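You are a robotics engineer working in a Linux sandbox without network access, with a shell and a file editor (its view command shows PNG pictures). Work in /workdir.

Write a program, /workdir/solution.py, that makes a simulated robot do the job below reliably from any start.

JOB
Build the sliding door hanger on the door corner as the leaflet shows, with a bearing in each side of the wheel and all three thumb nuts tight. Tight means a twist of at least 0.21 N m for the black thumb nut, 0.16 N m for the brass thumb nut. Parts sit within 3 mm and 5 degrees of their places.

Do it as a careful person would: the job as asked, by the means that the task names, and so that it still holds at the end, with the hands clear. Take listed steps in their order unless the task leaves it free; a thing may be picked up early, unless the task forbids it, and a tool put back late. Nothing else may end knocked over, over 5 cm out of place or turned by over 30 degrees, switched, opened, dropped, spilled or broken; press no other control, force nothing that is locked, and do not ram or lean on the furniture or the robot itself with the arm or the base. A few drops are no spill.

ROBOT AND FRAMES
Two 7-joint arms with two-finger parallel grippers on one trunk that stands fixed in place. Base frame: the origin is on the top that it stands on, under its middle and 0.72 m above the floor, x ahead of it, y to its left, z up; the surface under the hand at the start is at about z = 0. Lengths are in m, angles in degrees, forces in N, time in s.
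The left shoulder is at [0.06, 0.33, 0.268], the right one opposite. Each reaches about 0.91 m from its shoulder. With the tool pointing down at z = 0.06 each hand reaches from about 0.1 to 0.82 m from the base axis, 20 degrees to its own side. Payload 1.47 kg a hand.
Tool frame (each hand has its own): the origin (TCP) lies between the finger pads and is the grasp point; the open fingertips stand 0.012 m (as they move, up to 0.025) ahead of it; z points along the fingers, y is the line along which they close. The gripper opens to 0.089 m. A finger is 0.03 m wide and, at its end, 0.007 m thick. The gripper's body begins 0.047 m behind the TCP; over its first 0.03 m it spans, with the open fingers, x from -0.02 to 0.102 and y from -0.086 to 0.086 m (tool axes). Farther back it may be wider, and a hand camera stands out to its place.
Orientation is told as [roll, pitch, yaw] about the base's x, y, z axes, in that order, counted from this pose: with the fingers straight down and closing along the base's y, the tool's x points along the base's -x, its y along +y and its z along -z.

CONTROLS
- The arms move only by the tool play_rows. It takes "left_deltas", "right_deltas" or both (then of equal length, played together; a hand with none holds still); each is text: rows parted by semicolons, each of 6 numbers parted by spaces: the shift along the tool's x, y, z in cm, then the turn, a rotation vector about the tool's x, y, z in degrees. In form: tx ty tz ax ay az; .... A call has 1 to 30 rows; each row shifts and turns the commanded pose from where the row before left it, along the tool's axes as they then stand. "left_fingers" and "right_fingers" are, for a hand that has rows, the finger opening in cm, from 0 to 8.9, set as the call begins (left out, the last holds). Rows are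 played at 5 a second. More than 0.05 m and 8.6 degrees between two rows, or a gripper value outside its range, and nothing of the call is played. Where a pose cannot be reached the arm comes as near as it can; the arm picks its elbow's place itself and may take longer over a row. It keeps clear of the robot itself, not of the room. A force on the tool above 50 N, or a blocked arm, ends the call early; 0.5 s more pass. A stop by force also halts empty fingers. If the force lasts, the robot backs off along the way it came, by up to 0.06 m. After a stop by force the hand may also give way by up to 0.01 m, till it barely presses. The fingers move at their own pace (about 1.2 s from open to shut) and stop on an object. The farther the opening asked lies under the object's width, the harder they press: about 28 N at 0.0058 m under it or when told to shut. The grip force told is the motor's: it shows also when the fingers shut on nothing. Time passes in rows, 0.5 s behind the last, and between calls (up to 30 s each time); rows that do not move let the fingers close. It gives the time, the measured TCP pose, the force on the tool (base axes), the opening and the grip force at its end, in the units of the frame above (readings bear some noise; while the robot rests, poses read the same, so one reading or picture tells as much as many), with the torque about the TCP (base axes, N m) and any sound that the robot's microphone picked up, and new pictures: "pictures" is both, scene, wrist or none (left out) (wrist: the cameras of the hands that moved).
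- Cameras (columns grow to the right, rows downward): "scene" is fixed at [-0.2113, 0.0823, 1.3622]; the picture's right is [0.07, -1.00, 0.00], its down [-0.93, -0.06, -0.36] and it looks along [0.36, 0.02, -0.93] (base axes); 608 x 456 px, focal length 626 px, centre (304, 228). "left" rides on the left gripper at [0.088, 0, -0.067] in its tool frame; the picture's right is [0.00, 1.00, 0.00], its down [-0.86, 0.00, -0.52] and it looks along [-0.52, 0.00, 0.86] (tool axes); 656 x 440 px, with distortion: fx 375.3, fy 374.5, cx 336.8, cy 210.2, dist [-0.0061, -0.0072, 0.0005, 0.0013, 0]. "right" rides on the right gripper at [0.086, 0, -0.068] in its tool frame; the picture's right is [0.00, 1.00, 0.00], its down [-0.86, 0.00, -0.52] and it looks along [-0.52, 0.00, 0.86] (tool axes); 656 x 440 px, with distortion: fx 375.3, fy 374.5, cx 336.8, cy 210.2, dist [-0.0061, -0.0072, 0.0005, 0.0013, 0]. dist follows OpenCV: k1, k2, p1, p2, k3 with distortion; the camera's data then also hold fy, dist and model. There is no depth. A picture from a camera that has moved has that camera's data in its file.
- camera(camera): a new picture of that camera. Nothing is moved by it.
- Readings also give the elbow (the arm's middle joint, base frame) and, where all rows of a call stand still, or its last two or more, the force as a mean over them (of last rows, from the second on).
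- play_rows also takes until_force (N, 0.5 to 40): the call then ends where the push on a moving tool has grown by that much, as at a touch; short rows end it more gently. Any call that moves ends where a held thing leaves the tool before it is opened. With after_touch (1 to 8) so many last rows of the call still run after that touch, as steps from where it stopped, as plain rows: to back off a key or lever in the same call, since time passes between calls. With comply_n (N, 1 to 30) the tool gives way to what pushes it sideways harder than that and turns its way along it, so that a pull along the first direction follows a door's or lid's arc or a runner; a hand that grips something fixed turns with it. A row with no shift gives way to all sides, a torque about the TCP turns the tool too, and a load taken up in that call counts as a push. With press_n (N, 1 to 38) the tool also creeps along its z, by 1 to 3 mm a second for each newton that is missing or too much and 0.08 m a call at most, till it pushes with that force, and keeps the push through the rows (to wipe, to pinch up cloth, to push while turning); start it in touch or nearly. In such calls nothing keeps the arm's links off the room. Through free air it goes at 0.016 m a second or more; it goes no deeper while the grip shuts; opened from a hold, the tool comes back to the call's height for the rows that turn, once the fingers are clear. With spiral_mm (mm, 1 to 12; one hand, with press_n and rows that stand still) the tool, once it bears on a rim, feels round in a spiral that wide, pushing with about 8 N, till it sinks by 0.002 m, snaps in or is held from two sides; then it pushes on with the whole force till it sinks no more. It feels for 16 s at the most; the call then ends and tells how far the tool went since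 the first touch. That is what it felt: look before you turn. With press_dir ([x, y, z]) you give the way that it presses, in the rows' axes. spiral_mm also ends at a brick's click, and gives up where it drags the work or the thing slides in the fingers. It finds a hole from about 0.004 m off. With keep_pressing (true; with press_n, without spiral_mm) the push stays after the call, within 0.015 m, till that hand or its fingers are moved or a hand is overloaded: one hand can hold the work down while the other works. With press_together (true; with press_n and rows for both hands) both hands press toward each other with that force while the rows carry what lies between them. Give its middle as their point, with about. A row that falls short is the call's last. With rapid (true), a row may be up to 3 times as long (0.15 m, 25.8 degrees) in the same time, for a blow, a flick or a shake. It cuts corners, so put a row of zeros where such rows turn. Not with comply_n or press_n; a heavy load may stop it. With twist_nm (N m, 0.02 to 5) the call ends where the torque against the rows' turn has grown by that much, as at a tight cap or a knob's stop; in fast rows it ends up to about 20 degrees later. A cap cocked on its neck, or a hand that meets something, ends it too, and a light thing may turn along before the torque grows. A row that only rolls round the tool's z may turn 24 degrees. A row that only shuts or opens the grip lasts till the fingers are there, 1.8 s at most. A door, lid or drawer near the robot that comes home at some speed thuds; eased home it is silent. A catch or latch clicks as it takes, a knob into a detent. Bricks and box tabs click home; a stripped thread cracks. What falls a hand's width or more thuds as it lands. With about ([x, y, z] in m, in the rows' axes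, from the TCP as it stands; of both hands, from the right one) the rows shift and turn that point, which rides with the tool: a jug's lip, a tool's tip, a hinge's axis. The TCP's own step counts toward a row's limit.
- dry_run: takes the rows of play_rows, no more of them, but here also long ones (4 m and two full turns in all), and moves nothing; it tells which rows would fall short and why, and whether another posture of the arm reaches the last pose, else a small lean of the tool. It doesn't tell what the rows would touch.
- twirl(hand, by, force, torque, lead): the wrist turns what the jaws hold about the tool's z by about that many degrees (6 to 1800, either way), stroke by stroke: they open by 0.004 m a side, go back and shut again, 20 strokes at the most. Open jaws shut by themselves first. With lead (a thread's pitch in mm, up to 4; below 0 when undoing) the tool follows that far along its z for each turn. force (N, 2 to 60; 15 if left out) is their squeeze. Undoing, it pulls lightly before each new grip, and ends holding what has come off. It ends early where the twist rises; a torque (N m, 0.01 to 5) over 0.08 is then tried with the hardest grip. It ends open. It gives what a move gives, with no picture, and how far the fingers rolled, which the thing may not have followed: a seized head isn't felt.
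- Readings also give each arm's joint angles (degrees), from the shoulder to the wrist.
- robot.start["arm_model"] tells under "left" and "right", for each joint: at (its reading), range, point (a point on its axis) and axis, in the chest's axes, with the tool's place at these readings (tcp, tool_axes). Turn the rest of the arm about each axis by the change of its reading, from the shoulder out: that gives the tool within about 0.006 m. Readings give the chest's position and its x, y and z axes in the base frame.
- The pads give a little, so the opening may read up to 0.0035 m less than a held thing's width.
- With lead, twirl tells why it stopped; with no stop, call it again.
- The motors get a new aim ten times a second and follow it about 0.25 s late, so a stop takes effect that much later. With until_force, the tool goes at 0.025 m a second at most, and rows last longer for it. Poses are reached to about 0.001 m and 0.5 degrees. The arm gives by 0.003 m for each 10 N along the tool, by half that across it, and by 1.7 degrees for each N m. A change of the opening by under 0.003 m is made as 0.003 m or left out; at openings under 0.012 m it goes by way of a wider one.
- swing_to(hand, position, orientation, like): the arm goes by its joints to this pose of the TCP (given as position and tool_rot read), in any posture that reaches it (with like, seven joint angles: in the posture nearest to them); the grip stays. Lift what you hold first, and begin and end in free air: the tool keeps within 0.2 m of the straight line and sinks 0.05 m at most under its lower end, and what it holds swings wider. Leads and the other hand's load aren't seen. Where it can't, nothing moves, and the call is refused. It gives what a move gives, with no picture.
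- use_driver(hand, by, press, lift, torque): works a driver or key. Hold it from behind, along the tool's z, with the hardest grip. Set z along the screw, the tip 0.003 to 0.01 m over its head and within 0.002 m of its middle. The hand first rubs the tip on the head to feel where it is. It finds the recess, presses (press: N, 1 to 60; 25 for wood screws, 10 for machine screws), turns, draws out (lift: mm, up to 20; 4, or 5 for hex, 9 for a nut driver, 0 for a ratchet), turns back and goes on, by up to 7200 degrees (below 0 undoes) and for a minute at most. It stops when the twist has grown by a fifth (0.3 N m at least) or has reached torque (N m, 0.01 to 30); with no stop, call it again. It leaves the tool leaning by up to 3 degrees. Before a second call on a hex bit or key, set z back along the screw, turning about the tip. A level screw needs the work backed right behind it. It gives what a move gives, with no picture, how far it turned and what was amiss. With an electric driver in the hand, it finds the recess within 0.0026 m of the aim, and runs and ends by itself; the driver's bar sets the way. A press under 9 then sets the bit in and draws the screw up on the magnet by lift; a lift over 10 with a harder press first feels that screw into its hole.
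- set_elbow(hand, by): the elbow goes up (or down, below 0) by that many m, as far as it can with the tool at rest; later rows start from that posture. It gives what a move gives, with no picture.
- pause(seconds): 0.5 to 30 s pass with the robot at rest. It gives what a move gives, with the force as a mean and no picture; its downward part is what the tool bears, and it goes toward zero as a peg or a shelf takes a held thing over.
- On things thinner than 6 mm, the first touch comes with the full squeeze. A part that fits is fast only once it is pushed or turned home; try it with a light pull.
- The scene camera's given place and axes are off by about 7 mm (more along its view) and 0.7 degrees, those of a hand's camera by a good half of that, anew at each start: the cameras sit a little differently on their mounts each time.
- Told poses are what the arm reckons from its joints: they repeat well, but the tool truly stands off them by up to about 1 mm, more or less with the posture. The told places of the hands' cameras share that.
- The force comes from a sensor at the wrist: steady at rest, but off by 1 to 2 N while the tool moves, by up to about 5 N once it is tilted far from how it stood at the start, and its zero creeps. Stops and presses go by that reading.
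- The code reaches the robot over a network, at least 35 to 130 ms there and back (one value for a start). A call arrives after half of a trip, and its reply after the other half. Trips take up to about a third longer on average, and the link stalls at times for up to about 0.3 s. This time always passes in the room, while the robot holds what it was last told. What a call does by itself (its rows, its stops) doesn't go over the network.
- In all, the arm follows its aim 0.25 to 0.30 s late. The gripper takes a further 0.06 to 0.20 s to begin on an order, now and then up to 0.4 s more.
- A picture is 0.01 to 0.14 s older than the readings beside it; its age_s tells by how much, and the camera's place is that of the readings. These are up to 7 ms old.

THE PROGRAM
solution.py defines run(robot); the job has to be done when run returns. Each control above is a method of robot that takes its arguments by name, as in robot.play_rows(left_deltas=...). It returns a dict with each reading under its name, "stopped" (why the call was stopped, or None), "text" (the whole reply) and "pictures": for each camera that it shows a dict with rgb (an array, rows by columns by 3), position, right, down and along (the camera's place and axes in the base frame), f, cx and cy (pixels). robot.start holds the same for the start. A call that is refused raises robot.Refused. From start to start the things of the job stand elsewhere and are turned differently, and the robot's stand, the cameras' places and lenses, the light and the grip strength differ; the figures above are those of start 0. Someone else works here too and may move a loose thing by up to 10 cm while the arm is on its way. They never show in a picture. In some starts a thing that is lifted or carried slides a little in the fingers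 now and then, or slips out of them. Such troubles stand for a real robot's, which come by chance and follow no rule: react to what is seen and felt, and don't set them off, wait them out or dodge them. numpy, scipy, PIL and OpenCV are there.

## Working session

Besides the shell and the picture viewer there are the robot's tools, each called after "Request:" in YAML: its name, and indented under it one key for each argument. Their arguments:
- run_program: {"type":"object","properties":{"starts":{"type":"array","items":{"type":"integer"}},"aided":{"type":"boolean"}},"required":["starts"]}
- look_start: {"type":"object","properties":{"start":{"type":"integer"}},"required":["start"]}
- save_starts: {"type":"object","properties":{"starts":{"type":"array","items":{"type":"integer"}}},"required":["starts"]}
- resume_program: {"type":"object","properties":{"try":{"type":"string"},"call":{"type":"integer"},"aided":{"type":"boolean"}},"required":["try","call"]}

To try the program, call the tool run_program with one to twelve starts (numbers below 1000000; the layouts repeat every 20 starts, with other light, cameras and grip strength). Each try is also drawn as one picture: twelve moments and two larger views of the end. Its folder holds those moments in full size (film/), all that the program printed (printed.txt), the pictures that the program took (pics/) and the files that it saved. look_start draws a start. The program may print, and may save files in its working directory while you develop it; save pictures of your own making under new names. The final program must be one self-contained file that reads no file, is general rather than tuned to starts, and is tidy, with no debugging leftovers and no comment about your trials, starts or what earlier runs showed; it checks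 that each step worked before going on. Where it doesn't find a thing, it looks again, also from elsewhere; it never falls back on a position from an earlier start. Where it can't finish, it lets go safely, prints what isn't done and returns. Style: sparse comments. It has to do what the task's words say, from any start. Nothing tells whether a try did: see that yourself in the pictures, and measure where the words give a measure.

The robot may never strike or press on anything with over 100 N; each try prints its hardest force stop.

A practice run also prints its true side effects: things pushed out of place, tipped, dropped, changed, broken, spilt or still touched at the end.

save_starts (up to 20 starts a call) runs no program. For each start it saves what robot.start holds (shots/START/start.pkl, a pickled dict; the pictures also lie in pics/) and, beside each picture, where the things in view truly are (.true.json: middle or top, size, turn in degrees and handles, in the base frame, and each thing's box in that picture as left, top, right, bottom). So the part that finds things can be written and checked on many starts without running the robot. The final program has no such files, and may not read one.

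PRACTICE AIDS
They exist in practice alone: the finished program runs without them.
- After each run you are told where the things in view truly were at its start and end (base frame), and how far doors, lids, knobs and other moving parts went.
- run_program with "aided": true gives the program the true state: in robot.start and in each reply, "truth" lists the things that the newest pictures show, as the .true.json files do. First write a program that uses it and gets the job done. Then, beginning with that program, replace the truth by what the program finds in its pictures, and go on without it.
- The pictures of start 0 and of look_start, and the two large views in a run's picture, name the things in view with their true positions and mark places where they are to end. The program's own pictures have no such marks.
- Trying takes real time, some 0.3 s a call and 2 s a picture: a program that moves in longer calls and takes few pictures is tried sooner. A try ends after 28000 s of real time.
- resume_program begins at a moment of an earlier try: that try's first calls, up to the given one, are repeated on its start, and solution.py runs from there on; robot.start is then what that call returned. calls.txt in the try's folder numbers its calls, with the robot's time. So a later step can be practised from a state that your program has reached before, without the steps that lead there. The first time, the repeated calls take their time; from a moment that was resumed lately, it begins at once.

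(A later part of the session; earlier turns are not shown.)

```bash
cd /workdir && ls -la . src dev tmp | head -100 && cat src/00_head.py src/10_shapes.py
```

```text
.:
total 48
drwxr-xr-x 10 agent agent 4096 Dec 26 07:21 .
drwxr-xr-x 22 root  root  4096 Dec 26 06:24 ..
drwxr-xr-x  2 agent agent 4096 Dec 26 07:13 data
drwxr-xr-x  2 agent agent 4096 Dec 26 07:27 dev
drwxr-xr-x  2 agent agent 4096 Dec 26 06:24 pics
drwxr-xr-x 31 agent agent 4096 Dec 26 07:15 runs
drwxr-xr-x 22 agent agent 4096 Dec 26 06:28 shots
-rw-r--r--  1 agent agent 6177 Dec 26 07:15 solution.py
drwxr-xr-x  2 agent agent 4096 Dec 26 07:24 src
drwxr-xr-x  3 agent agent 4096 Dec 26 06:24 start0
drwxr-xr-x  2 agent agent 4096 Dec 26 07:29 tmp

dev:
total 48
drwxr-xr-x  2 agent agent 4096 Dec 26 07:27 .
drwxr-xr-x 10 agent agent 4096 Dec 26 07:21 ..
-rw-r--r--  1 agent agent 5124 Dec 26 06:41 base0.py
-rw-r--r--  1 agent agent 4161 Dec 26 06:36 geo.py
-rwxr-xr-x  1 agent agent  132 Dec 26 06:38 last.sh
-rw-r--r--  1 agent agent 2836 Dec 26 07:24 ld.py
-rwxr-xr-x  1 agent agent  351 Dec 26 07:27 par.sh
-rw-r--r--  1 agent agent 6113 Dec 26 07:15 survey_collect.py
-rw-r--r--  1 agent agent 1513 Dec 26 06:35 vis0.py

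src:
total 44
drwxr-xr-x  2 agent agent  4096 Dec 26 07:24 .
drwxr-xr-x 10 agent agent  4096 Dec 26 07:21 ..
-rw-r--r--  1 agent agent  2361 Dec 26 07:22 00_head.py
-rw-r--r--  1 agent agent  4645 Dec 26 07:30 10_shapes.py
-rw-r--r--  1 agent agent 12147 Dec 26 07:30 20_view.py
-rw-r--r--  1 agent agent  9384 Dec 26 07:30 30_find.py

tmp:
total 18160
drwxr-xr-x  2 agent agent    4096 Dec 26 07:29 .
drwxr-xr-x 10 agent agent    4096 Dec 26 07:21 ..
-rw-r--r--  1 agent agent  221121 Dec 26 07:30 a.png
-rw-r--r--  1 agent agent 3333389 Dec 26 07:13 b.png
-rw-r--r--  1 agent agent     922 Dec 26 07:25 cal100.pkl
-rw-r--r--  1 agent agent     922 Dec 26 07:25 cal101.pkl
-rw-r--r--  1 agent agent     922 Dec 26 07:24 cal102.pkl
-rw-r--r--  1 agent agent     922 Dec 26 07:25 cal103.pkl
-rw-r--r--  1 agent agent     922 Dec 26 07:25 cal104.pkl
-rw-r--r--  1 agent agent     922 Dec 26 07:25 cal105.pkl
-rw-r--r--  1 agent agent     922 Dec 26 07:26 cal106.pkl
-rw-r--r--  1 agent agent     922 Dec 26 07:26 cal107.pkl
-rw-r--r--  1 agent agent     922 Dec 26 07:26 cal108.pkl
-rw-r--r--  1 agent agent     922 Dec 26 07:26 cal109.pkl
-rw-r--r--  1 agent agent     922 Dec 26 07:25 cal110.pkl
-rw-r--r--  1 agent agent     922 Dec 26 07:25 cal111.pkl
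-rw-r--r--  1 agent agent     922 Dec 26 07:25 cal112.pkl
-rw-r--r--  1 agent agent     922 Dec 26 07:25 cal113.pkl
-rw-r--r--  1 agent agent     922 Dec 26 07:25 cal114.pkl
-rw-r--r--  1 agent agent     922 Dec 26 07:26 cal115.pkl
-rw-r--r--  1 agent agent     922 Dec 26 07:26 cal116.pkl
-rw-r--r--  1 agent agent     922 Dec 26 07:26 cal117.pkl
-rw-r--r--  1 agent agent     922 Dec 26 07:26 cal118.pkl
-rw-r--r--  1 agent agent     922 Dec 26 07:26 cal119.pkl
-rw-r--r--  1 agent agent     364 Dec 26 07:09 m.py
-rw-r--r--  1 agent agent     384 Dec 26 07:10 m2.py
-rw-r--r--  1 agent agent     999 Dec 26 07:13 m3.py
-rw-r--r--  1 agent agent    1138 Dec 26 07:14 m4.py
-rw-r--r--  1 agent agent     774 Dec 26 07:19 m5.py
-rw-r--r--  1 agent agent    1166 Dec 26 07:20 m6.py
-rw-r--r--  1 agent agent     903 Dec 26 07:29 m7.py
-rw-r--r--  1 agent agent    1837 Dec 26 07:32 o1.txt
-rw-r--r--  1 agent agent    1579 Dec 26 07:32 o2.txt
-rw-r--r--  1 agent agent 3040536 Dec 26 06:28 sc0.png
-rw-r--r--  1 agent agent 2895829 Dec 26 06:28 sc12.png
-rw-r--r--  1 agent agent 3068842 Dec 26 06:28 sc16.png
-rw-r--r--  1 agent agent 2928059 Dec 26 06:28 sc4.png
-rw-r--r--  1 agent agent 2942443 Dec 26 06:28 sc8.png
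-rw-r--r--  1 agent agent     314 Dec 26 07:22 t1.py
-rw-r--r--  1 agent agent    1083 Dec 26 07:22 t2.py
-rw-r--r--  1 agent agent     560 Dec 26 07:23 t3.py
-rw-r--r--  1 agent agent     435 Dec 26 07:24 t4.py
-rw-r--r--  1 agent agent     917 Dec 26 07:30 t5.py
-rw-r--r--  1 agent agent     917 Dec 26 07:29 t6.py
-rw-r--r--  1 agent agent    1105 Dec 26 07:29 t7.py
"""Builds the sliding door hanger on the door corner, guided by the two wrist cameras."""
from dataclasses import dataclass

import cv2
import numpy as np
from scipy.spatial.transform import Rotation

UP = np.array([0.0, 0.0, 1.0])
FINGERS_DOWN = np.diag([-1.0, 1.0, -1.0])
SHOULDER = {"right": np.array([0.06, -0.33, 0.268]), "left": np.array([0.06, 0.33, 0.268])}

# The fixture's frame: origin under the hex pocket, x across the board, y toward the door.
BOARD_TOP, DOOR_TOP, POST_TOP, POCKET_FLOOR = 0.018, 0.053, 0.073, 0.013
BOARD = (-0.070, 0.125, -0.065, 0.275)
DOOR = (-0.050, 0.120, 0.075, 0.265)
POSTS = (0.0, 0.115, 0.195)
SCREWS = ((-0.056, -0.051), (0.112, -0.051), (0.111, 0.053), (-0.057, 0.257))
LEAFLET_LEAN, LEAFLET_HALF, LEAFLET_TOP, LEAFLET_DEPTH = 28.0, 0.21, 0.265, 0.195
TRAY_TOP, PEG_SEAT, REST_TOP = 0.012, 0.022, 0.018


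def turn(axis, degrees):
    return Rotation.from_euler(axis, degrees, degrees=True).as_matrix()


def spin(vector):
    return Rotation.from_rotvec(vector).as_matrix()


def wrap(angle, period=360.0):
    return (angle + period / 2) % period - period / 2


def bearing_of(vector):
    return float(np.degrees(np.arctan2(vector[1], vector[0])))


def within(points, bounds, margin=0.0):
    x, y = np.asarray(points)[..., 0], np.asarray(points)[..., 1]
    return (x > bounds[0] - margin) & (x < bounds[1] + margin) & (y > bounds[2] - margin) & (y < bounds[3] + margin)


def tip_length(opening):
    """How far the fingertips stand ahead of the TCP."""
    return float(np.interp(opening, [0, 0.012, 0.026, 0.035, 0.05, 0.07, 0.089],
                           [0.0245, 0.0252, 0.0251, 0.0247, 0.0228, 0.0186, 0.0123]))


@dataclass
class Pose:
    at: np.ndarray
    axes: np.ndarray

    def __call__(self, points):
        return np.asarray(points) @ self.axes.T + self.at

    def __matmul__(self, other):
        return Pose(self(other.at), self.axes @ other.axes)

    def inverse(self):
        return Pose(-self.axes.T @ self.at, self.axes.T)

    def shifted(self, by):
        return Pose(self.at + by, self.axes)

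    @property
    def yaw(self):
        return bearing_of(self.axes[:, 1]) - 90.0

    @property
    def tilt(self):
        return float(np.degrees(np.arccos(min(1.0, abs(self.axes[2, 2])))))


def level(x, y, z, yaw=0.0):
    return Pose(np.array([x, y, z], float), turn("z", yaw))


# ---- Edge models: rows of point, tangent, surface normal and a flag for outlines of round walls


def edges(points, tangents, normals, outline=0.0):
    return np.c_[points, np.broadcast_to(tangents, points.shape),
                 np.broadcast_to(normals, points.shape), np.full(len(points), outline)]


def ring(radius, z, count=24, foot=False, centre=(0.0, 0.0)):
    angle = np.arange(count) * 2 * np.pi / count
    out = np.c_[np.cos(angle), np.sin(angle), np.zeros(count)]
    return edges(out * radius + [*centre, z], np.cross(UP, out), out if foot else UP)


def wall(radius, heights):
    rows = np.vstack([ring(radius, z, 24, foot=True) for z in heights])
    return edges(rows[:, :3], UP, rows[:, 6:9], 1.0)


def path(corners, z, spacing, foot=False):
    """Straight edges along corners that run anticlockwise round a body."""
    rows = []
    for a, b in zip(corners, corners[1:]):
        a, b = np.r_[a, z], np.r_[b, z]
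        length = np.linalg.norm(b - a)
        count = max(2, round(length / spacing))
        share = (np.arange(count)[:, None] + 0.5) / count
        along = (b - a) / length
        rows.append(edges(a + share * (b - a), along, np.cross(along, UP) if foot else UP))
    return np.vstack(rows)


def box(x0, x1, y0, y1):
    return [(x0, y0), (x1, y0), (x1, y1), (x0, y1), (x0, y0)]


def hexagon(across_flats):
    angle = np.radians(np.arange(7) * 60 + 60)
    return list(np.c_[np.cos(angle), np.sin(angle)] * across_flats / np.sqrt(3))


def fixture_edges():
    x0, x1, y0, y1 = DOOR
    frame = [(x0, y0), (x1, y0), (x1, 0.175), (0.05, 0.175), (0.05, y1), (x0, y1), (x0, y0)]
    return np.vstack([path(box(*BOARD), BOARD_TOP, 0.012), path(box(*BOARD), 0.0, 0.024, foot=True),
                      path(frame, DOOR_TOP, 0.012), path(hexagon(0.0178), BOARD_TOP, 0.003)]
                     + [ring(0.004, BOARD_TOP, 10, centre=screw) for screw in SCREWS]
                     + [ring(0.0036, POST_TOP, 10, centre=(0, y)) for y in POSTS[1:]])


def bolt_edges():
    return np.vstack([path(hexagon(0.0165), -0.0241, 0.0025), path(hexagon(0.017), -0.0305, 0.0025, foot=True),
                      wall(0.005, np.linspace(-0.018, 0.027, 14)), ring(0.0046, 0.0305, 14)])


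def strap_edges():
    outline = box(-0.02, 0.02, -0.1225, 0.1225)
    return np.vstack([path(outline, 0.0025, 0.008), path(outline, -0.0025, 0.008, foot=True)]
                     + [ring(r, 0.0025, 16, centre=(0, y - 0.0975)) for r, y in zip((0.0055, 0.0045, 0.0045), POSTS)])


def leaflet_edges(rows_only=False):
    """The sheet's rim and printed panels, in a frame on the middle of its lower edge."""
    lines = [[(s, -0.2), (s, 0.2)] for s in (0.0, 0.0985, 0.187)]
    if not rows_only:
        lines += [[(0, y), (0.2, y)] for y in (-LEAFLET_HALF, 0.0995, LEAFLET_HALF)]
        lines += [[(0.1, y), (0.2, y)] for y in (-0.0015, -0.1025)] + [box(0.0125, 0.0835, -0.1865, -0.0675)]
    flat = np.vstack([path(line, 0.0, 0.03 if rows_only else 0.012) for line in lines])
    raised = turn("y", LEAFLET_LEAN - 90).T
    return edges(flat[:, :3] @ raised, flat[:, 3:6] @ raised, UP @ raised)


@dataclass(eq=False)
class Kind:
    """A sort of part; its frame lies in its middle, with z along its bore or shank."""
    name: str
    colour: str
    radius: float
    height: float
    rim: float
    edges: np.ndarray
    stands_on: tuple = (0.0, TRAY_TOP)


def disc(name, colour, radius, height, rim, face_rings, **more):
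    """A round part whose full width reaches down from its top by rim."""
    rows = [ring(r, height / 2, 28 if r > 0.007 else 14) for r in face_rings]
    return Kind(name, colour, radius, height, rim, np.vstack(rows + [ring(radius, height / 2 - rim, 28, True)]), **more)


ON_PEGS = (PEG_SEAT, 0.0, TRAY_TOP)
BOLT = Kind("axle bolt", "steel", 0.005, 0.061, 0.061, bolt_edges())
BEARING = disc("bearing", "red", 0.013, 0.008, 0.0073, (0.0125, 0.0106, 0.0077, 0.0055))
WHEEL = disc("wheel", "black", 0.029, 0.022, 0.0205, (0.0283, 0.0133))
SPACER = disc("spacer", "steel", 0.009, 0.010, 0.009, (0.0086, 0.0056))
STRAP = Kind("strap", "black", 0.020, 0.005, 0.005, strap_edges(), (REST_TOP, 0.0))
BLACK_WASHER = disc("black washer", "black", 0.013, 0.003, 0.003, (0.013, 0.0045), stands_on=ON_PEGS)
BRASS_WASHER = disc("brass washer", "brass", 0.015, 0.003, 0.003, (0.015, 0.0055), stands_on=ON_PEGS)
BLACK_NUT = disc("black thumb nut", "black", 0.014, 0.012, 0.008, (0.014, 0.0045))
BRASS_NUT = disc("brass thumb nut", "brass", 0.016, 0.012, 0.008, (0.016, 0.0055))
KINDS = (BOLT, BEARING, WHEEL, SPACER, STRAP, BLACK_WASHER, BRASS_WASHER, BLACK_NUT, BRASS_NUT)
FIXTURE_EDGES = fixture_edges()
```

```bash
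cd /workdir && cat src/20_view.py src/30_find.py
```

```text
# ---- Pictures and model fitting


class Eye:
    """What is learnt about one wrist camera: its true seat on the mount, focal length and colour cast."""

    def __init__(self):
        self.error = level(0, 0, 0)
        self.zoom = 1.0
        self.cast = np.zeros(2)


class View:
    def __init__(self, picture, eye, tool, opening):
        self.eye, self.tool = eye, tool
        self.told_lens = np.array([[picture["f"], 0, picture["cx"]],
                                   [0, picture.get("fy", picture["f"]), picture["cy"]], [0, 0, 1.0]])
        self.size = picture["rgb"].shape[1::-1]
        maps = cv2.initUndistortRectifyMap(self.told_lens, np.array(picture.get("dist", np.zeros(5))), None,
                                           self.told_lens, self.size, cv2.CV_32FC1)
        straight = cv2.remap(picture["rgb"], *maps, cv2.INTER_CUBIC, borderMode=cv2.BORDER_REPLICATE)
        self.image = cv2.GaussianBlur(straight.astype(np.float32), (0, 0), 0.7)
        u, _, vt = np.linalg.svd(np.array([picture["right"], picture["down"], picture["along"]]).T)
        self.told = Pose(np.array(picture["position"], float), u @ vt)
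        self.opening = opening
        self.fixture = None
        self.mask_fingers(0.004)

    @property
    def camera(self):
        return self.told @ self.eye.error

    @property
    def lens(self):
        return self.told_lens * [self.eye.zoom, self.eye.zoom, 1]

    def project(self, points):
        q = self.camera.inverse()(points) @ self.lens.T
        return q[..., :2] / np.maximum(q[..., 2:], 1e-3)

    def mask(self, corners):
        hull = cv2.convexHull(np.clip(self.project(corners), -20000, 20000).astype(np.int32))
        cv2.fillConvexPoly(self.usable, hull, 0)

    def mask_fingers(self, margin):
        self.cache = {}
        self.usable = np.zeros(self.size[::-1], np.uint8)
        self.usable[4:-4, 4:-4] = 1
        tip = tip_length(self.opening)
        for side in (-1, 1):
            self.mask(self.tool([(x, side * (self.opening / 2 + y), z)
                                 for x in (-0.015 - margin, 0.015 + margin)
                                 for y, z in ((-margin, tip + margin), (0.009 + margin, tip + margin),
                                              (-margin, tip - 0.06), (0.022 + margin, tip - 0.06))]))

    def behind_door(self, points):
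        if self.fixture is None:
            return np.zeros(len(points), bool)
        eye = self.camera.at
        crossing = eye + (points - eye) * (eye[2] - DOOR_TOP) / np.maximum(eye[2] - points[:, 2:], 1e-3)
        return (points[:, 2] < DOOR_TOP - 0.014) & within(self.fixture.inverse()(crossing), DOOR)

    def sample(self, image, pixels, smooth=True):
        grid = pixels.reshape(-1, pixels.shape[-2], 2).astype(np.float32)
        values = cv2.remap(image, grid, None, cv2.INTER_LINEAR if smooth else cv2.INTER_NEAREST)
        return values.reshape(pixels.shape[:-1] + image.shape[2:])

    def visible(self, model, pose):
        """The model's edge points that face this camera, with their pixels and the pixel directions across them."""
        points, tangents, normals = pose(model[:, :3]), model[:, 3:6] @ pose.axes.T, model[:, 6:9] @ pose.axes.T
        sight = self.camera.at - points
        sight -= model[:, 9:] * tangents * (sight * tangents).sum(1, keepdims=True)
        facing = (sight * normals).sum(1) / np.linalg.norm(sight, axis=1)
        keep = np.where(model[:, 9] > 0, np.abs(facing) < 0.131, facing > 0.03) & ~self.behind_door(points)
        points, tangents = points[keep], tangents[keep]
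        pixels = self.project(points)
        along = self.project(points + 1e-4 * tangents) - pixels
        along /= np.linalg.norm(along, axis=1, keepdims=True) + 1e-12
        return points, pixels, along[:, ::-1] * [1, -1]

    def nearest_edges(self, model, pose, reach):
        """Model points in view, the edge pixel found across each, that direction and the edge's contrast."""
        points, pixels, across = self.visible(model, pose)
        keep = self.sample(self.usable, pixels, False) > 0 if len(points) else []
        points, pixels, across = points[keep], pixels[keep], across[keep]
        if not len(points):
            return points, pixels, across, np.zeros(0)
        steps = np.arange(-reach - 1, reach + 1.01, 0.5)
        line = pixels[:, None] + across[:, None] * steps[:, None]
        along = across[:, None, ::-1] * [1, -1]
        profile = sum(self.sample(self.image, line + k * along) for k in (-1, 0, 1)) / 3
        slope = np.linalg.norm(profile[:, 2:] - profile[:, :-2], axis=2)
        steps = steps[1:-1]
        before, here, after = slope[:, :-2], slope[:, 1:-1], slope[:, 2:]
        contrast = here / (profile[:, 2:-2].mean(2) + 25) * ((here >= before) & (here > after))
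        best = np.argmax(np.sqrt(contrast) * np.exp(-0.7 * (steps[1:-1] / reach) ** 2), 1)
        pick = np.arange(len(points)), best
        bend = np.minimum(before[pick] - 2 * here[pick] + after[pick], -1e-6)
        offset = steps[best + 1] + 0.5 * np.clip(0.5 * (before[pick] - after[pick]) / bend, -1, 1)
        return points, pixels + across * offset[:, None], across, contrast[pick]

    def edge_field(self):
        """Edge direction as a doubled angle, scaled by a saturating contrast."""
        if "edges" not in self.cache:
            log = np.log(self.image + 25)
            gx, gy = (cv2.Sobel(log, cv2.CV_32F, *order, scale=1 / 8) for order in ((1, 0), (0, 1)))
            field = np.dstack([(gx * gx - gy * gy).sum(2), (2 * gx * gy).sum(2)])
            field /= (gx * gx + gy * gy).sum(2)[..., None] + 0.05 ** 2
            self.cache["edges"] = cv2.GaussianBlur(field * self.usable[..., None], (0, 0), 1.0)
        return self.cache["edges"]

    def chroma(self):
        log = np.log(self.image + 8)
        return log[..., 0] - log[..., 1] - self.eye.cast[0], log[..., 1] - log[..., 2] - self.eye.cast[1]

    def colour(self, name):
        """How much each pixel looks like the named material, from 0 to 1."""
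        if name not in self.cache:
            def ramp(value, low, high):
                return np.clip((value - low) / (high - low), 0, 1)
            red, yellow = self.chroma()
            light = self.image.max(2)
            black = ramp(light / np.percentile(light[self.usable > 0], 75), 0.62, 0.42) * ramp(red + yellow, 0.3, 0.15)
            wood = ramp(red + yellow, 0.08, 0.2)
            ground = cv2.medianBlur(np.clip(light, 0, 255).astype(np.uint8), 61) + 1.0
            maps = {"black": black, "wood": wood, "brass": ramp(yellow + 0.22 * (self.image[..., 1] > 240), 0.36, 0.52),
                    "red": ramp(red - yellow, 0.12, 0.3),
                    "steel": ramp(np.abs(light / ground - 1), 0.1, 0.25) * (1 - wood)}
            self.cache.update({key: np.round(value * 255).astype(np.uint8) for key, value in maps.items()})
        return self.cache[name]


def fit(views, model, pose, slack, reaches=(4, 2.5, 1.5, 1.5), eye_slack=None):
    """Move the model onto the picture edges; slack is the play in x, y, z (m) and about them (rad)."""
    slack = np.r_[slack, np.zeros(7) if eye_slack is None else eye_slack]
    moved = np.zeros(13)
    for reach in reaches:
        rows, misses, weights = [], [], []
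        for view in views:
            points, found, across, contrast = view.nearest_edges(model, pose, reach)
            camera = view.camera
            q = camera.inverse()(points)
            pull = across * view.lens.diagonal()[:2] / q[:, 2:]
            pull = np.c_[pull, -(pull * q[:, :2]).sum(1) / q[:, 2]]
            world = pull @ camera.axes.T
            rows.append(np.c_[world, np.cross(points - pose.at, world), -pull, -np.cross(q, pull),
                              -pull[:, 2] * q[:, 2]] * slack)
            misses.append(((found - view.project(points)) * across).sum(1))
            weights.append(np.clip((contrast - 0.02) / 0.08, 0, 1))
        rows, misses, weights = np.vstack(rows), np.concatenate(misses), np.concatenate(weights)
        step = np.zeros(13)
        for spread in (1.0, 0.6, 0.35, 0.25, 0.25):
            trust = weights / (1 + ((misses - rows @ step) / (spread * reach)) ** 2) / 0.6 ** 2
            step = np.linalg.solve(rows.T * trust @ rows + np.eye(13), rows.T @ (trust * misses) - moved)
        moved += step
        step = step * slack
        pose = Pose(pose.at + step[:3], spin(step[3:6]) @ pose.axes)
        if eye_slack is not None:
            views[0].eye.error = views[0].eye.error @ Pose(step[6:9], spin(step[9:12]))
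            views[0].eye.zoom *= 1 + step[12]
    return pose


def support(views, model, pose):
    """The share of the model's edge points in view that lie on a picture edge, and how many are in view."""
    hits = []
    for view in views:
        points, found, _, contrast = view.nearest_edges(model, pose, 2)
        miss = np.linalg.norm(found - view.project(points), axis=1)
        hits.append(np.clip((contrast - 0.02) / 0.05, 0, 1) * np.exp(-(miss / 0.9) ** 2))
    hits = np.concatenate(hits)
    return hits.sum() / (len(hits) + 5), len(hits)


def lattice(x_reach, x_step, y_reach=None, y_step=None):
    spans = [np.arange(-round(reach / step), round(reach / step) + 1) * step
             for reach, step in ((x_reach, x_step), (y_reach or x_reach, y_step or x_step))]
    return np.stack(np.meshgrid(*spans, [0.0]), -1).reshape(-1, 3)


def scan(views, model, pose, shifts):
    """The shifted pose that puts the model on the most edges, with its score."""
    total, count = np.zeros(len(shifts)), 20
    for view in views:
        points, _, across = view.visible(model, pose)
        if len(points):
            field = view.sample(view.edge_field(), view.project(shifts[:, None] + points))
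            doubled = np.c_[across[:, 0] ** 2 - across[:, 1] ** 2, 2 * across[:, 0] * across[:, 1]]
            total += (field * doubled).sum((1, 2))
            count += len(points)
    return total.max() / count, pose.shifted(shifts[total.argmax()])


class Map:
    """A level grid over part of the table, onto which the views are laid."""

    def __init__(self, x0=-0.06, x1=0.80, y0=-0.76, y1=0.76, cell=0.002):
        self.cell, self.corner = cell, np.array([x0, y0])
        self.xy = np.stack(np.meshgrid(np.arange(x0, x1, cell), np.arange(y0, y1, cell), indexing="ij"), -1)

    def blend(self, views, colour, z):
        total, weight = np.zeros((2, *self.xy.shape[:2]), np.float32)
        for view in views:
            camera = view.camera
            plane = np.array([[0, self.cell, 0], [self.cell, 0, 0], [*self.corner, z] - camera.at]).T
            warp = view.lens @ camera.axes.T @ plane
            both = cv2.warpPerspective(np.dstack([view.colour(colour), view.usable]), warp, self.xy.shape[1::-1],
                                       flags=cv2.INTER_LINEAR | cv2.WARP_INVERSE_MAP)
            offset = (self.xy - camera.at[:2]).astype(np.float32)
            steep = 1 / (1 + (offset ** 2).sum(2) / (camera.at[2] - z) ** 2)
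            ahead = offset @ camera.axes[:2, 2] + (z - camera.at[2]) * camera.axes[2, 2] > 0
            share = both[..., 1] * ahead * np.clip(steep - 0.2, 0, 1) ** 2
            total += share * both[..., 0] / 255
            weight += share
        return total / (weight + 0.01)

    def kernel(self, reach):
        span = np.arange(-round(reach / self.cell), round(reach / self.cell) + 1) * self.cell
        return np.stack(np.meshgrid(span, span, indexing="ij"), -1)

    def find_bar(self, image, half_size, rim, yaws):
        """The best place for a filled rectangle with an empty rim."""
        grid = self.kernel(np.hypot(*half_size) + 1.5 * rim)
        best = (-1.0, None)
        for yaw in yaws:
            beyond = (np.abs(grid @ turn("z", yaw)[:2, :2]) - half_size).max(2)
            inside, around = beyond <= 0, (beyond > 0) & (beyond < rim)
            score = cv2.filter2D(image, -1, (inside / inside.sum() - around / around.sum()).astype(np.float32))
            if score.max() > best[0]:
                best = (score.max(), level(*self.xy.reshape(-1, 2)[score.argmax()], 0, yaw))
        return best


# ---- Finding the things

SURE, DOUBTFUL = 0.55, 0.33


def learn_cast(views):
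    """Take the table top as neutral."""
    grid = Map(0.1, 0.62, -0.62, 0.62, 0.01).xy.reshape(-1, 2)
    samples = []
    for view in views:
        pixels = view.project(np.c_[grid, np.zeros(len(grid))])
        seen = (view.sample(view.usable, pixels, False) > 0) & (view.sample(view.image, pixels)[:, 1] > 80)
        samples.append(view.sample(np.dstack(view.chroma()), pixels)[seen])
    samples = np.vstack(samples)
    views[0].eye.cast += np.median(samples[samples.sum(1) < np.median(samples.sum(1))], axis=0)


def find_fixture(views):
    """A rough pose of the fixture, from its wooden board."""
    table = Map(cell=0.004)
    x0, x1, y0, y1 = BOARD
    score, middle = table.find_bar(table.blend(views, "wood", 0.025), np.array([x1 - x0, y1 - y0]) / 2, 0.016,
                                   range(-40, 41, 2))
    return middle @ level(-(x0 + x1) / 2, -(y0 + y1) / 2, 0)


def calibrate(views, fixture):
    """Fit the fixture and this camera's seat together."""
    for view in views:
        view.fixture = fixture
    return fit(views, FIXTURE_EDGES, fixture, [0.01, 0.01, 0, 0, 0, 0.03], (14, 12, 10, 8, 6, 5, 4, 3, 2, 2, 1.5),
               eye_slack=[0.004, 0.004, 0.008] + [0.008] * 3 + [0.004])


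def find_leaflet(views, fixture):
    rows, whole = leaflet_edges(rows_only=True), leaflet_edges()
    near = fixture.at[0] + BOARD[1]
    guesses = [scan(views, rows, level(near + 0.15, y, 0, yaw), lattice(0.145, 0.003, 0.1, 0.1))
               for y in (-0.2, 0.0, 0.2) for yaw in np.arange(-21, 22, 1.5)]
    guesses.sort(key=lambda guess: -guess[0])
    guesses = [scan(views, whole, pose, lattice(0.004, 0.002, 0.2, 0.002) @ pose.axes.T) for _, pose in guesses[:6]]
    pose = fit(views, whole, max(guesses, key=lambda guess: guess[0])[1], [0.01, 0.01, 0, 0, 0, 0.03])
    return pose, support(views, whole, pose)[0]


def leaflet_corners(leaflet):
    slope = np.tan(np.radians(LEAFLET_LEAN))
    return leaflet([(x, y, z) for y in (-LEAFLET_HALF, LEAFLET_HALF)
                    for x, z in ((0, 0), (LEAFLET_DEPTH, 0), (LEAFLET_TOP * slope, LEAFLET_TOP))])


@dataclass(eq=False)
class Part:
    kind: Kind
    pose: Pose
    score: float

    @property
    def floor(self):
        """The height of its lowest point."""
        tilt = np.radians(self.pose.tilt)
        return self.pose.at[2] - self.kind.height / 2 * np.cos(tilt) - self.kind.radius * np.sin(tilt)

    def covers(self, point, margin):
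        x, y, _ = self.pose.inverse()(point) if self.kind is STRAP else point - self.pose.at
        if self.kind is STRAP:
            return abs(x) < 0.02 + margin and abs(y) < 0.1225 + margin
        return np.hypot(x, y) < self.kind.radius + margin


def outline(view, kind, pose, grow):
    """Points round the part's outline as this view sees it, moved outward by grow."""
    if kind is STRAP:
        return pose(path(box(-0.02 - grow, 0.02 + grow, -0.1225 - grow, 0.1225 + grow), 0.0, 0.02)[:, :3])
    if kind is BEARING:
        return pose(ring(0.0092 if grow < 0 else 0.014, kind.height / 2)[:, :3])
    rims = pose(np.vstack([ring(kind.radius + grow, kind.height / 2 - z, 32)[:, :3] for z in (0, kind.rim)]))
    return rims[np.argmax(view.project(rims) @ ring(1.0, 0.0)[:, :2].T, axis=0)]


def colour_match(views, kind, pose):
    """How well the part's colour fills its outline and ends there."""
    shares = []
    for grow in (-0.002, 0.003):
        total, count = 0.0, 2.0
        for view in views:
            spots = outline(view, kind, pose, grow * (3 if kind is STRAP else 1))
            pixels = view.project(spots)
            seen = (view.sample(view.usable, pixels, False) > 0) & ~view.behind_door(spots)
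            total += view.sample(view.colour("black" if kind.colour == "steel" else kind.colour), pixels)[seen].sum()
            count += seen.sum()
        shares.append(total / 255 / count)
    inside, outside = shares
    if kind.colour == "steel":
        return min(1.0, 2 * (1 - inside))
    on_black = kind.colour == "black" and pose.at[2] > BOARD_TOP + WHEEL.height
    return min(1.0, inside / 0.8) * (1.0 if on_black else (1 - outside) ** 2)


def settle(views, kind, pose, slack, reaches=(2.5, 2, 1.5)):
    pose = fit(views, kind.edges, pose, slack, reaches)
    return Part(kind, pose, support(views, kind.edges, pose)[0] * colour_match(views, kind, pose))


def floors(kind, point, fixture):
    """The heights on which a part may stand at this place."""
    local = fixture.inverse()(point)
    heights = [] if within(local, BOARD, -0.012) else list(kind.stands_on)
    if within(local, BOARD, 0.008) and not within(local, DOOR, -0.012):
        heights.append(BOARD_TOP)
    if within(local, DOOR, 0.012):
        heights += [DOOR_TOP - 0.012, DOOR_TOP, DOOR_TOP + STRAP.height]
    return heights


def best_views(views, point, count):
    def worth(view):
        seen = view.sample(view.usable, view.project(point + lattice(0.015, 0.015)), False).mean()
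        return seen * (1 - view.behind_door(point[None])[0]) / np.linalg.norm(view.camera.at - point)
    return [view for view in sorted(views, key=worth, reverse=True)[:count] if worth(view) > 0]


def blobs(views, colour, table):
    """Places where something compact shows this colour."""
    found = []
    for z in (0.008, 0.023, 0.058):
        image = table.blend(views, colour, z)
        for radius in {"black": (0.014, 0.029), "brass": (0.015,)}.get(colour, (0.011,)):
            distance = np.linalg.norm(table.kernel(radius + 0.014), axis=2)
            inside, around = distance <= radius, (distance > radius + 0.004) & (distance < radius + 0.014)
            score = cv2.filter2D(image, -1, (inside / inside.sum() - around / around.sum()).astype(np.float32))
            peaks = (score >= cv2.dilate(score, np.ones((11, 11)))) & (score > (0.12 if radius < 0.012 else 0.25))
            found += [(value, np.r_[xy, z]) for value, xy in zip(score[peaks], table.xy[peaks])]
    kept = []
    for _, point in sorted(found, key=lambda item: -item[0]):
        if all(np.linalg.norm(point[:2] - other[:2]) > 0.014 for other in kept):
            kept.append(point)
    return kept[:50]


def standing(views, kind, point, fixture):
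    step = 0.0006 + 0.003 * min(np.linalg.norm(view.camera.at - point) for view in views)
    guesses = [scan(views, kind.edges, level(*point[:2], floor + kind.height / 2, yaw), lattice(0.016, step))
               for floor in floors(kind, point, fixture) for yaw in ((0, 20, 40) if kind is BOLT else (0,))]
    pose = max(guesses, key=lambda guess: guess[0])[1]
    return settle(views, kind, pose, [0.003, 0.003, 0.0005, 0, 0, 0.3 if kind is BOLT else 0])


def tipped(views, kind, point, fixture):
    guesses = []
    for floor in {min(floors(kind, point, fixture)), max(floors(kind, point, fixture))}:
        for tilt in (86,) if kind is BOLT else (15, 30, 45, 65, 90):
            rise = 0.007 if kind is BOLT else (kind.radius * np.sin(np.radians(tilt))
                                               + (kind.rim - kind.height / 2) * np.cos(np.radians(tilt)))
            for heading in range(0, 360, 6 if kind is BOLT else 24):
                pose = Pose(np.r_[point[:2], floor + max(rise, kind.height / 2 * (kind is not BOLT))],
                            turn("yz", (tilt, heading)))
                guesses.append(scan(views, kind.edges, pose, lattice(0.03 if kind is BOLT else 0.012, 0.002)))
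    guesses.sort(key=lambda guess: -guess[0])
    parts = [settle(views, kind, pose, [0.003] * 3 + [0.2] * 3, (4, 3, 2.5, 2, 1.5)) for _, pose in guesses[:4]]
    return max(parts, key=lambda part: part.score)


def find_strap(views, table):
    parts = []
    for floor in (REST_TOP, DOOR_TOP):
        _, middle = table.find_bar(table.blend(views, "black", floor + 0.003), (0.02, 0.1225), 0.012, range(0, 180, 3))
        near = best_views(views, middle.at + UP * floor, 6)
        for flip in (0, 180) if near else ():
            pose = middle @ level(0, 0, floor + STRAP.height / 2, flip)
            part = settle(near, STRAP, pose, [0.005, 0.005, 0.005, 0.05, 0.05, 0.1], (9, 7, 5, 3, 2, 1.5))
            middle_hole = support(near, STRAP.edges[-32:-16], part.pose)[0]
            parts.append(Part(STRAP, part.pose, part.score * (0.8 + 0.2 * middle_hole)))
    return sorted(parts, key=lambda part: -part.score)[:1]


def find_parts(views, table, fixture, wanted=KINDS, also_tipped=False):
    """All parts that look like the wanted kinds, the surest first."""
    parts = find_strap(views, table) if STRAP in wanted else []
    for colour in {kind.colour for kind in wanted if kind is not STRAP}:
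        for point in blobs(views, colour, table):
            near = best_views(views, point, 5)
            kinds = [kind for kind in KINDS if kind.colour == colour and kind is not STRAP and near]
            found = [standing(near, kind, point, fixture) for kind in kinds]
            if also_tipped and all(part.score < SURE for part in found):
                found += [tipped(near, kind, point, fixture) for kind in kinds if kind in wanted]
            parts += found
    kept = []
    for part in sorted(parts, key=lambda part: -part.score):
        if part.score > DOUBTFUL and not any(other.covers(part.pose.at, 0.004) for other in kept):
            kept.append(part)
    return kept
```

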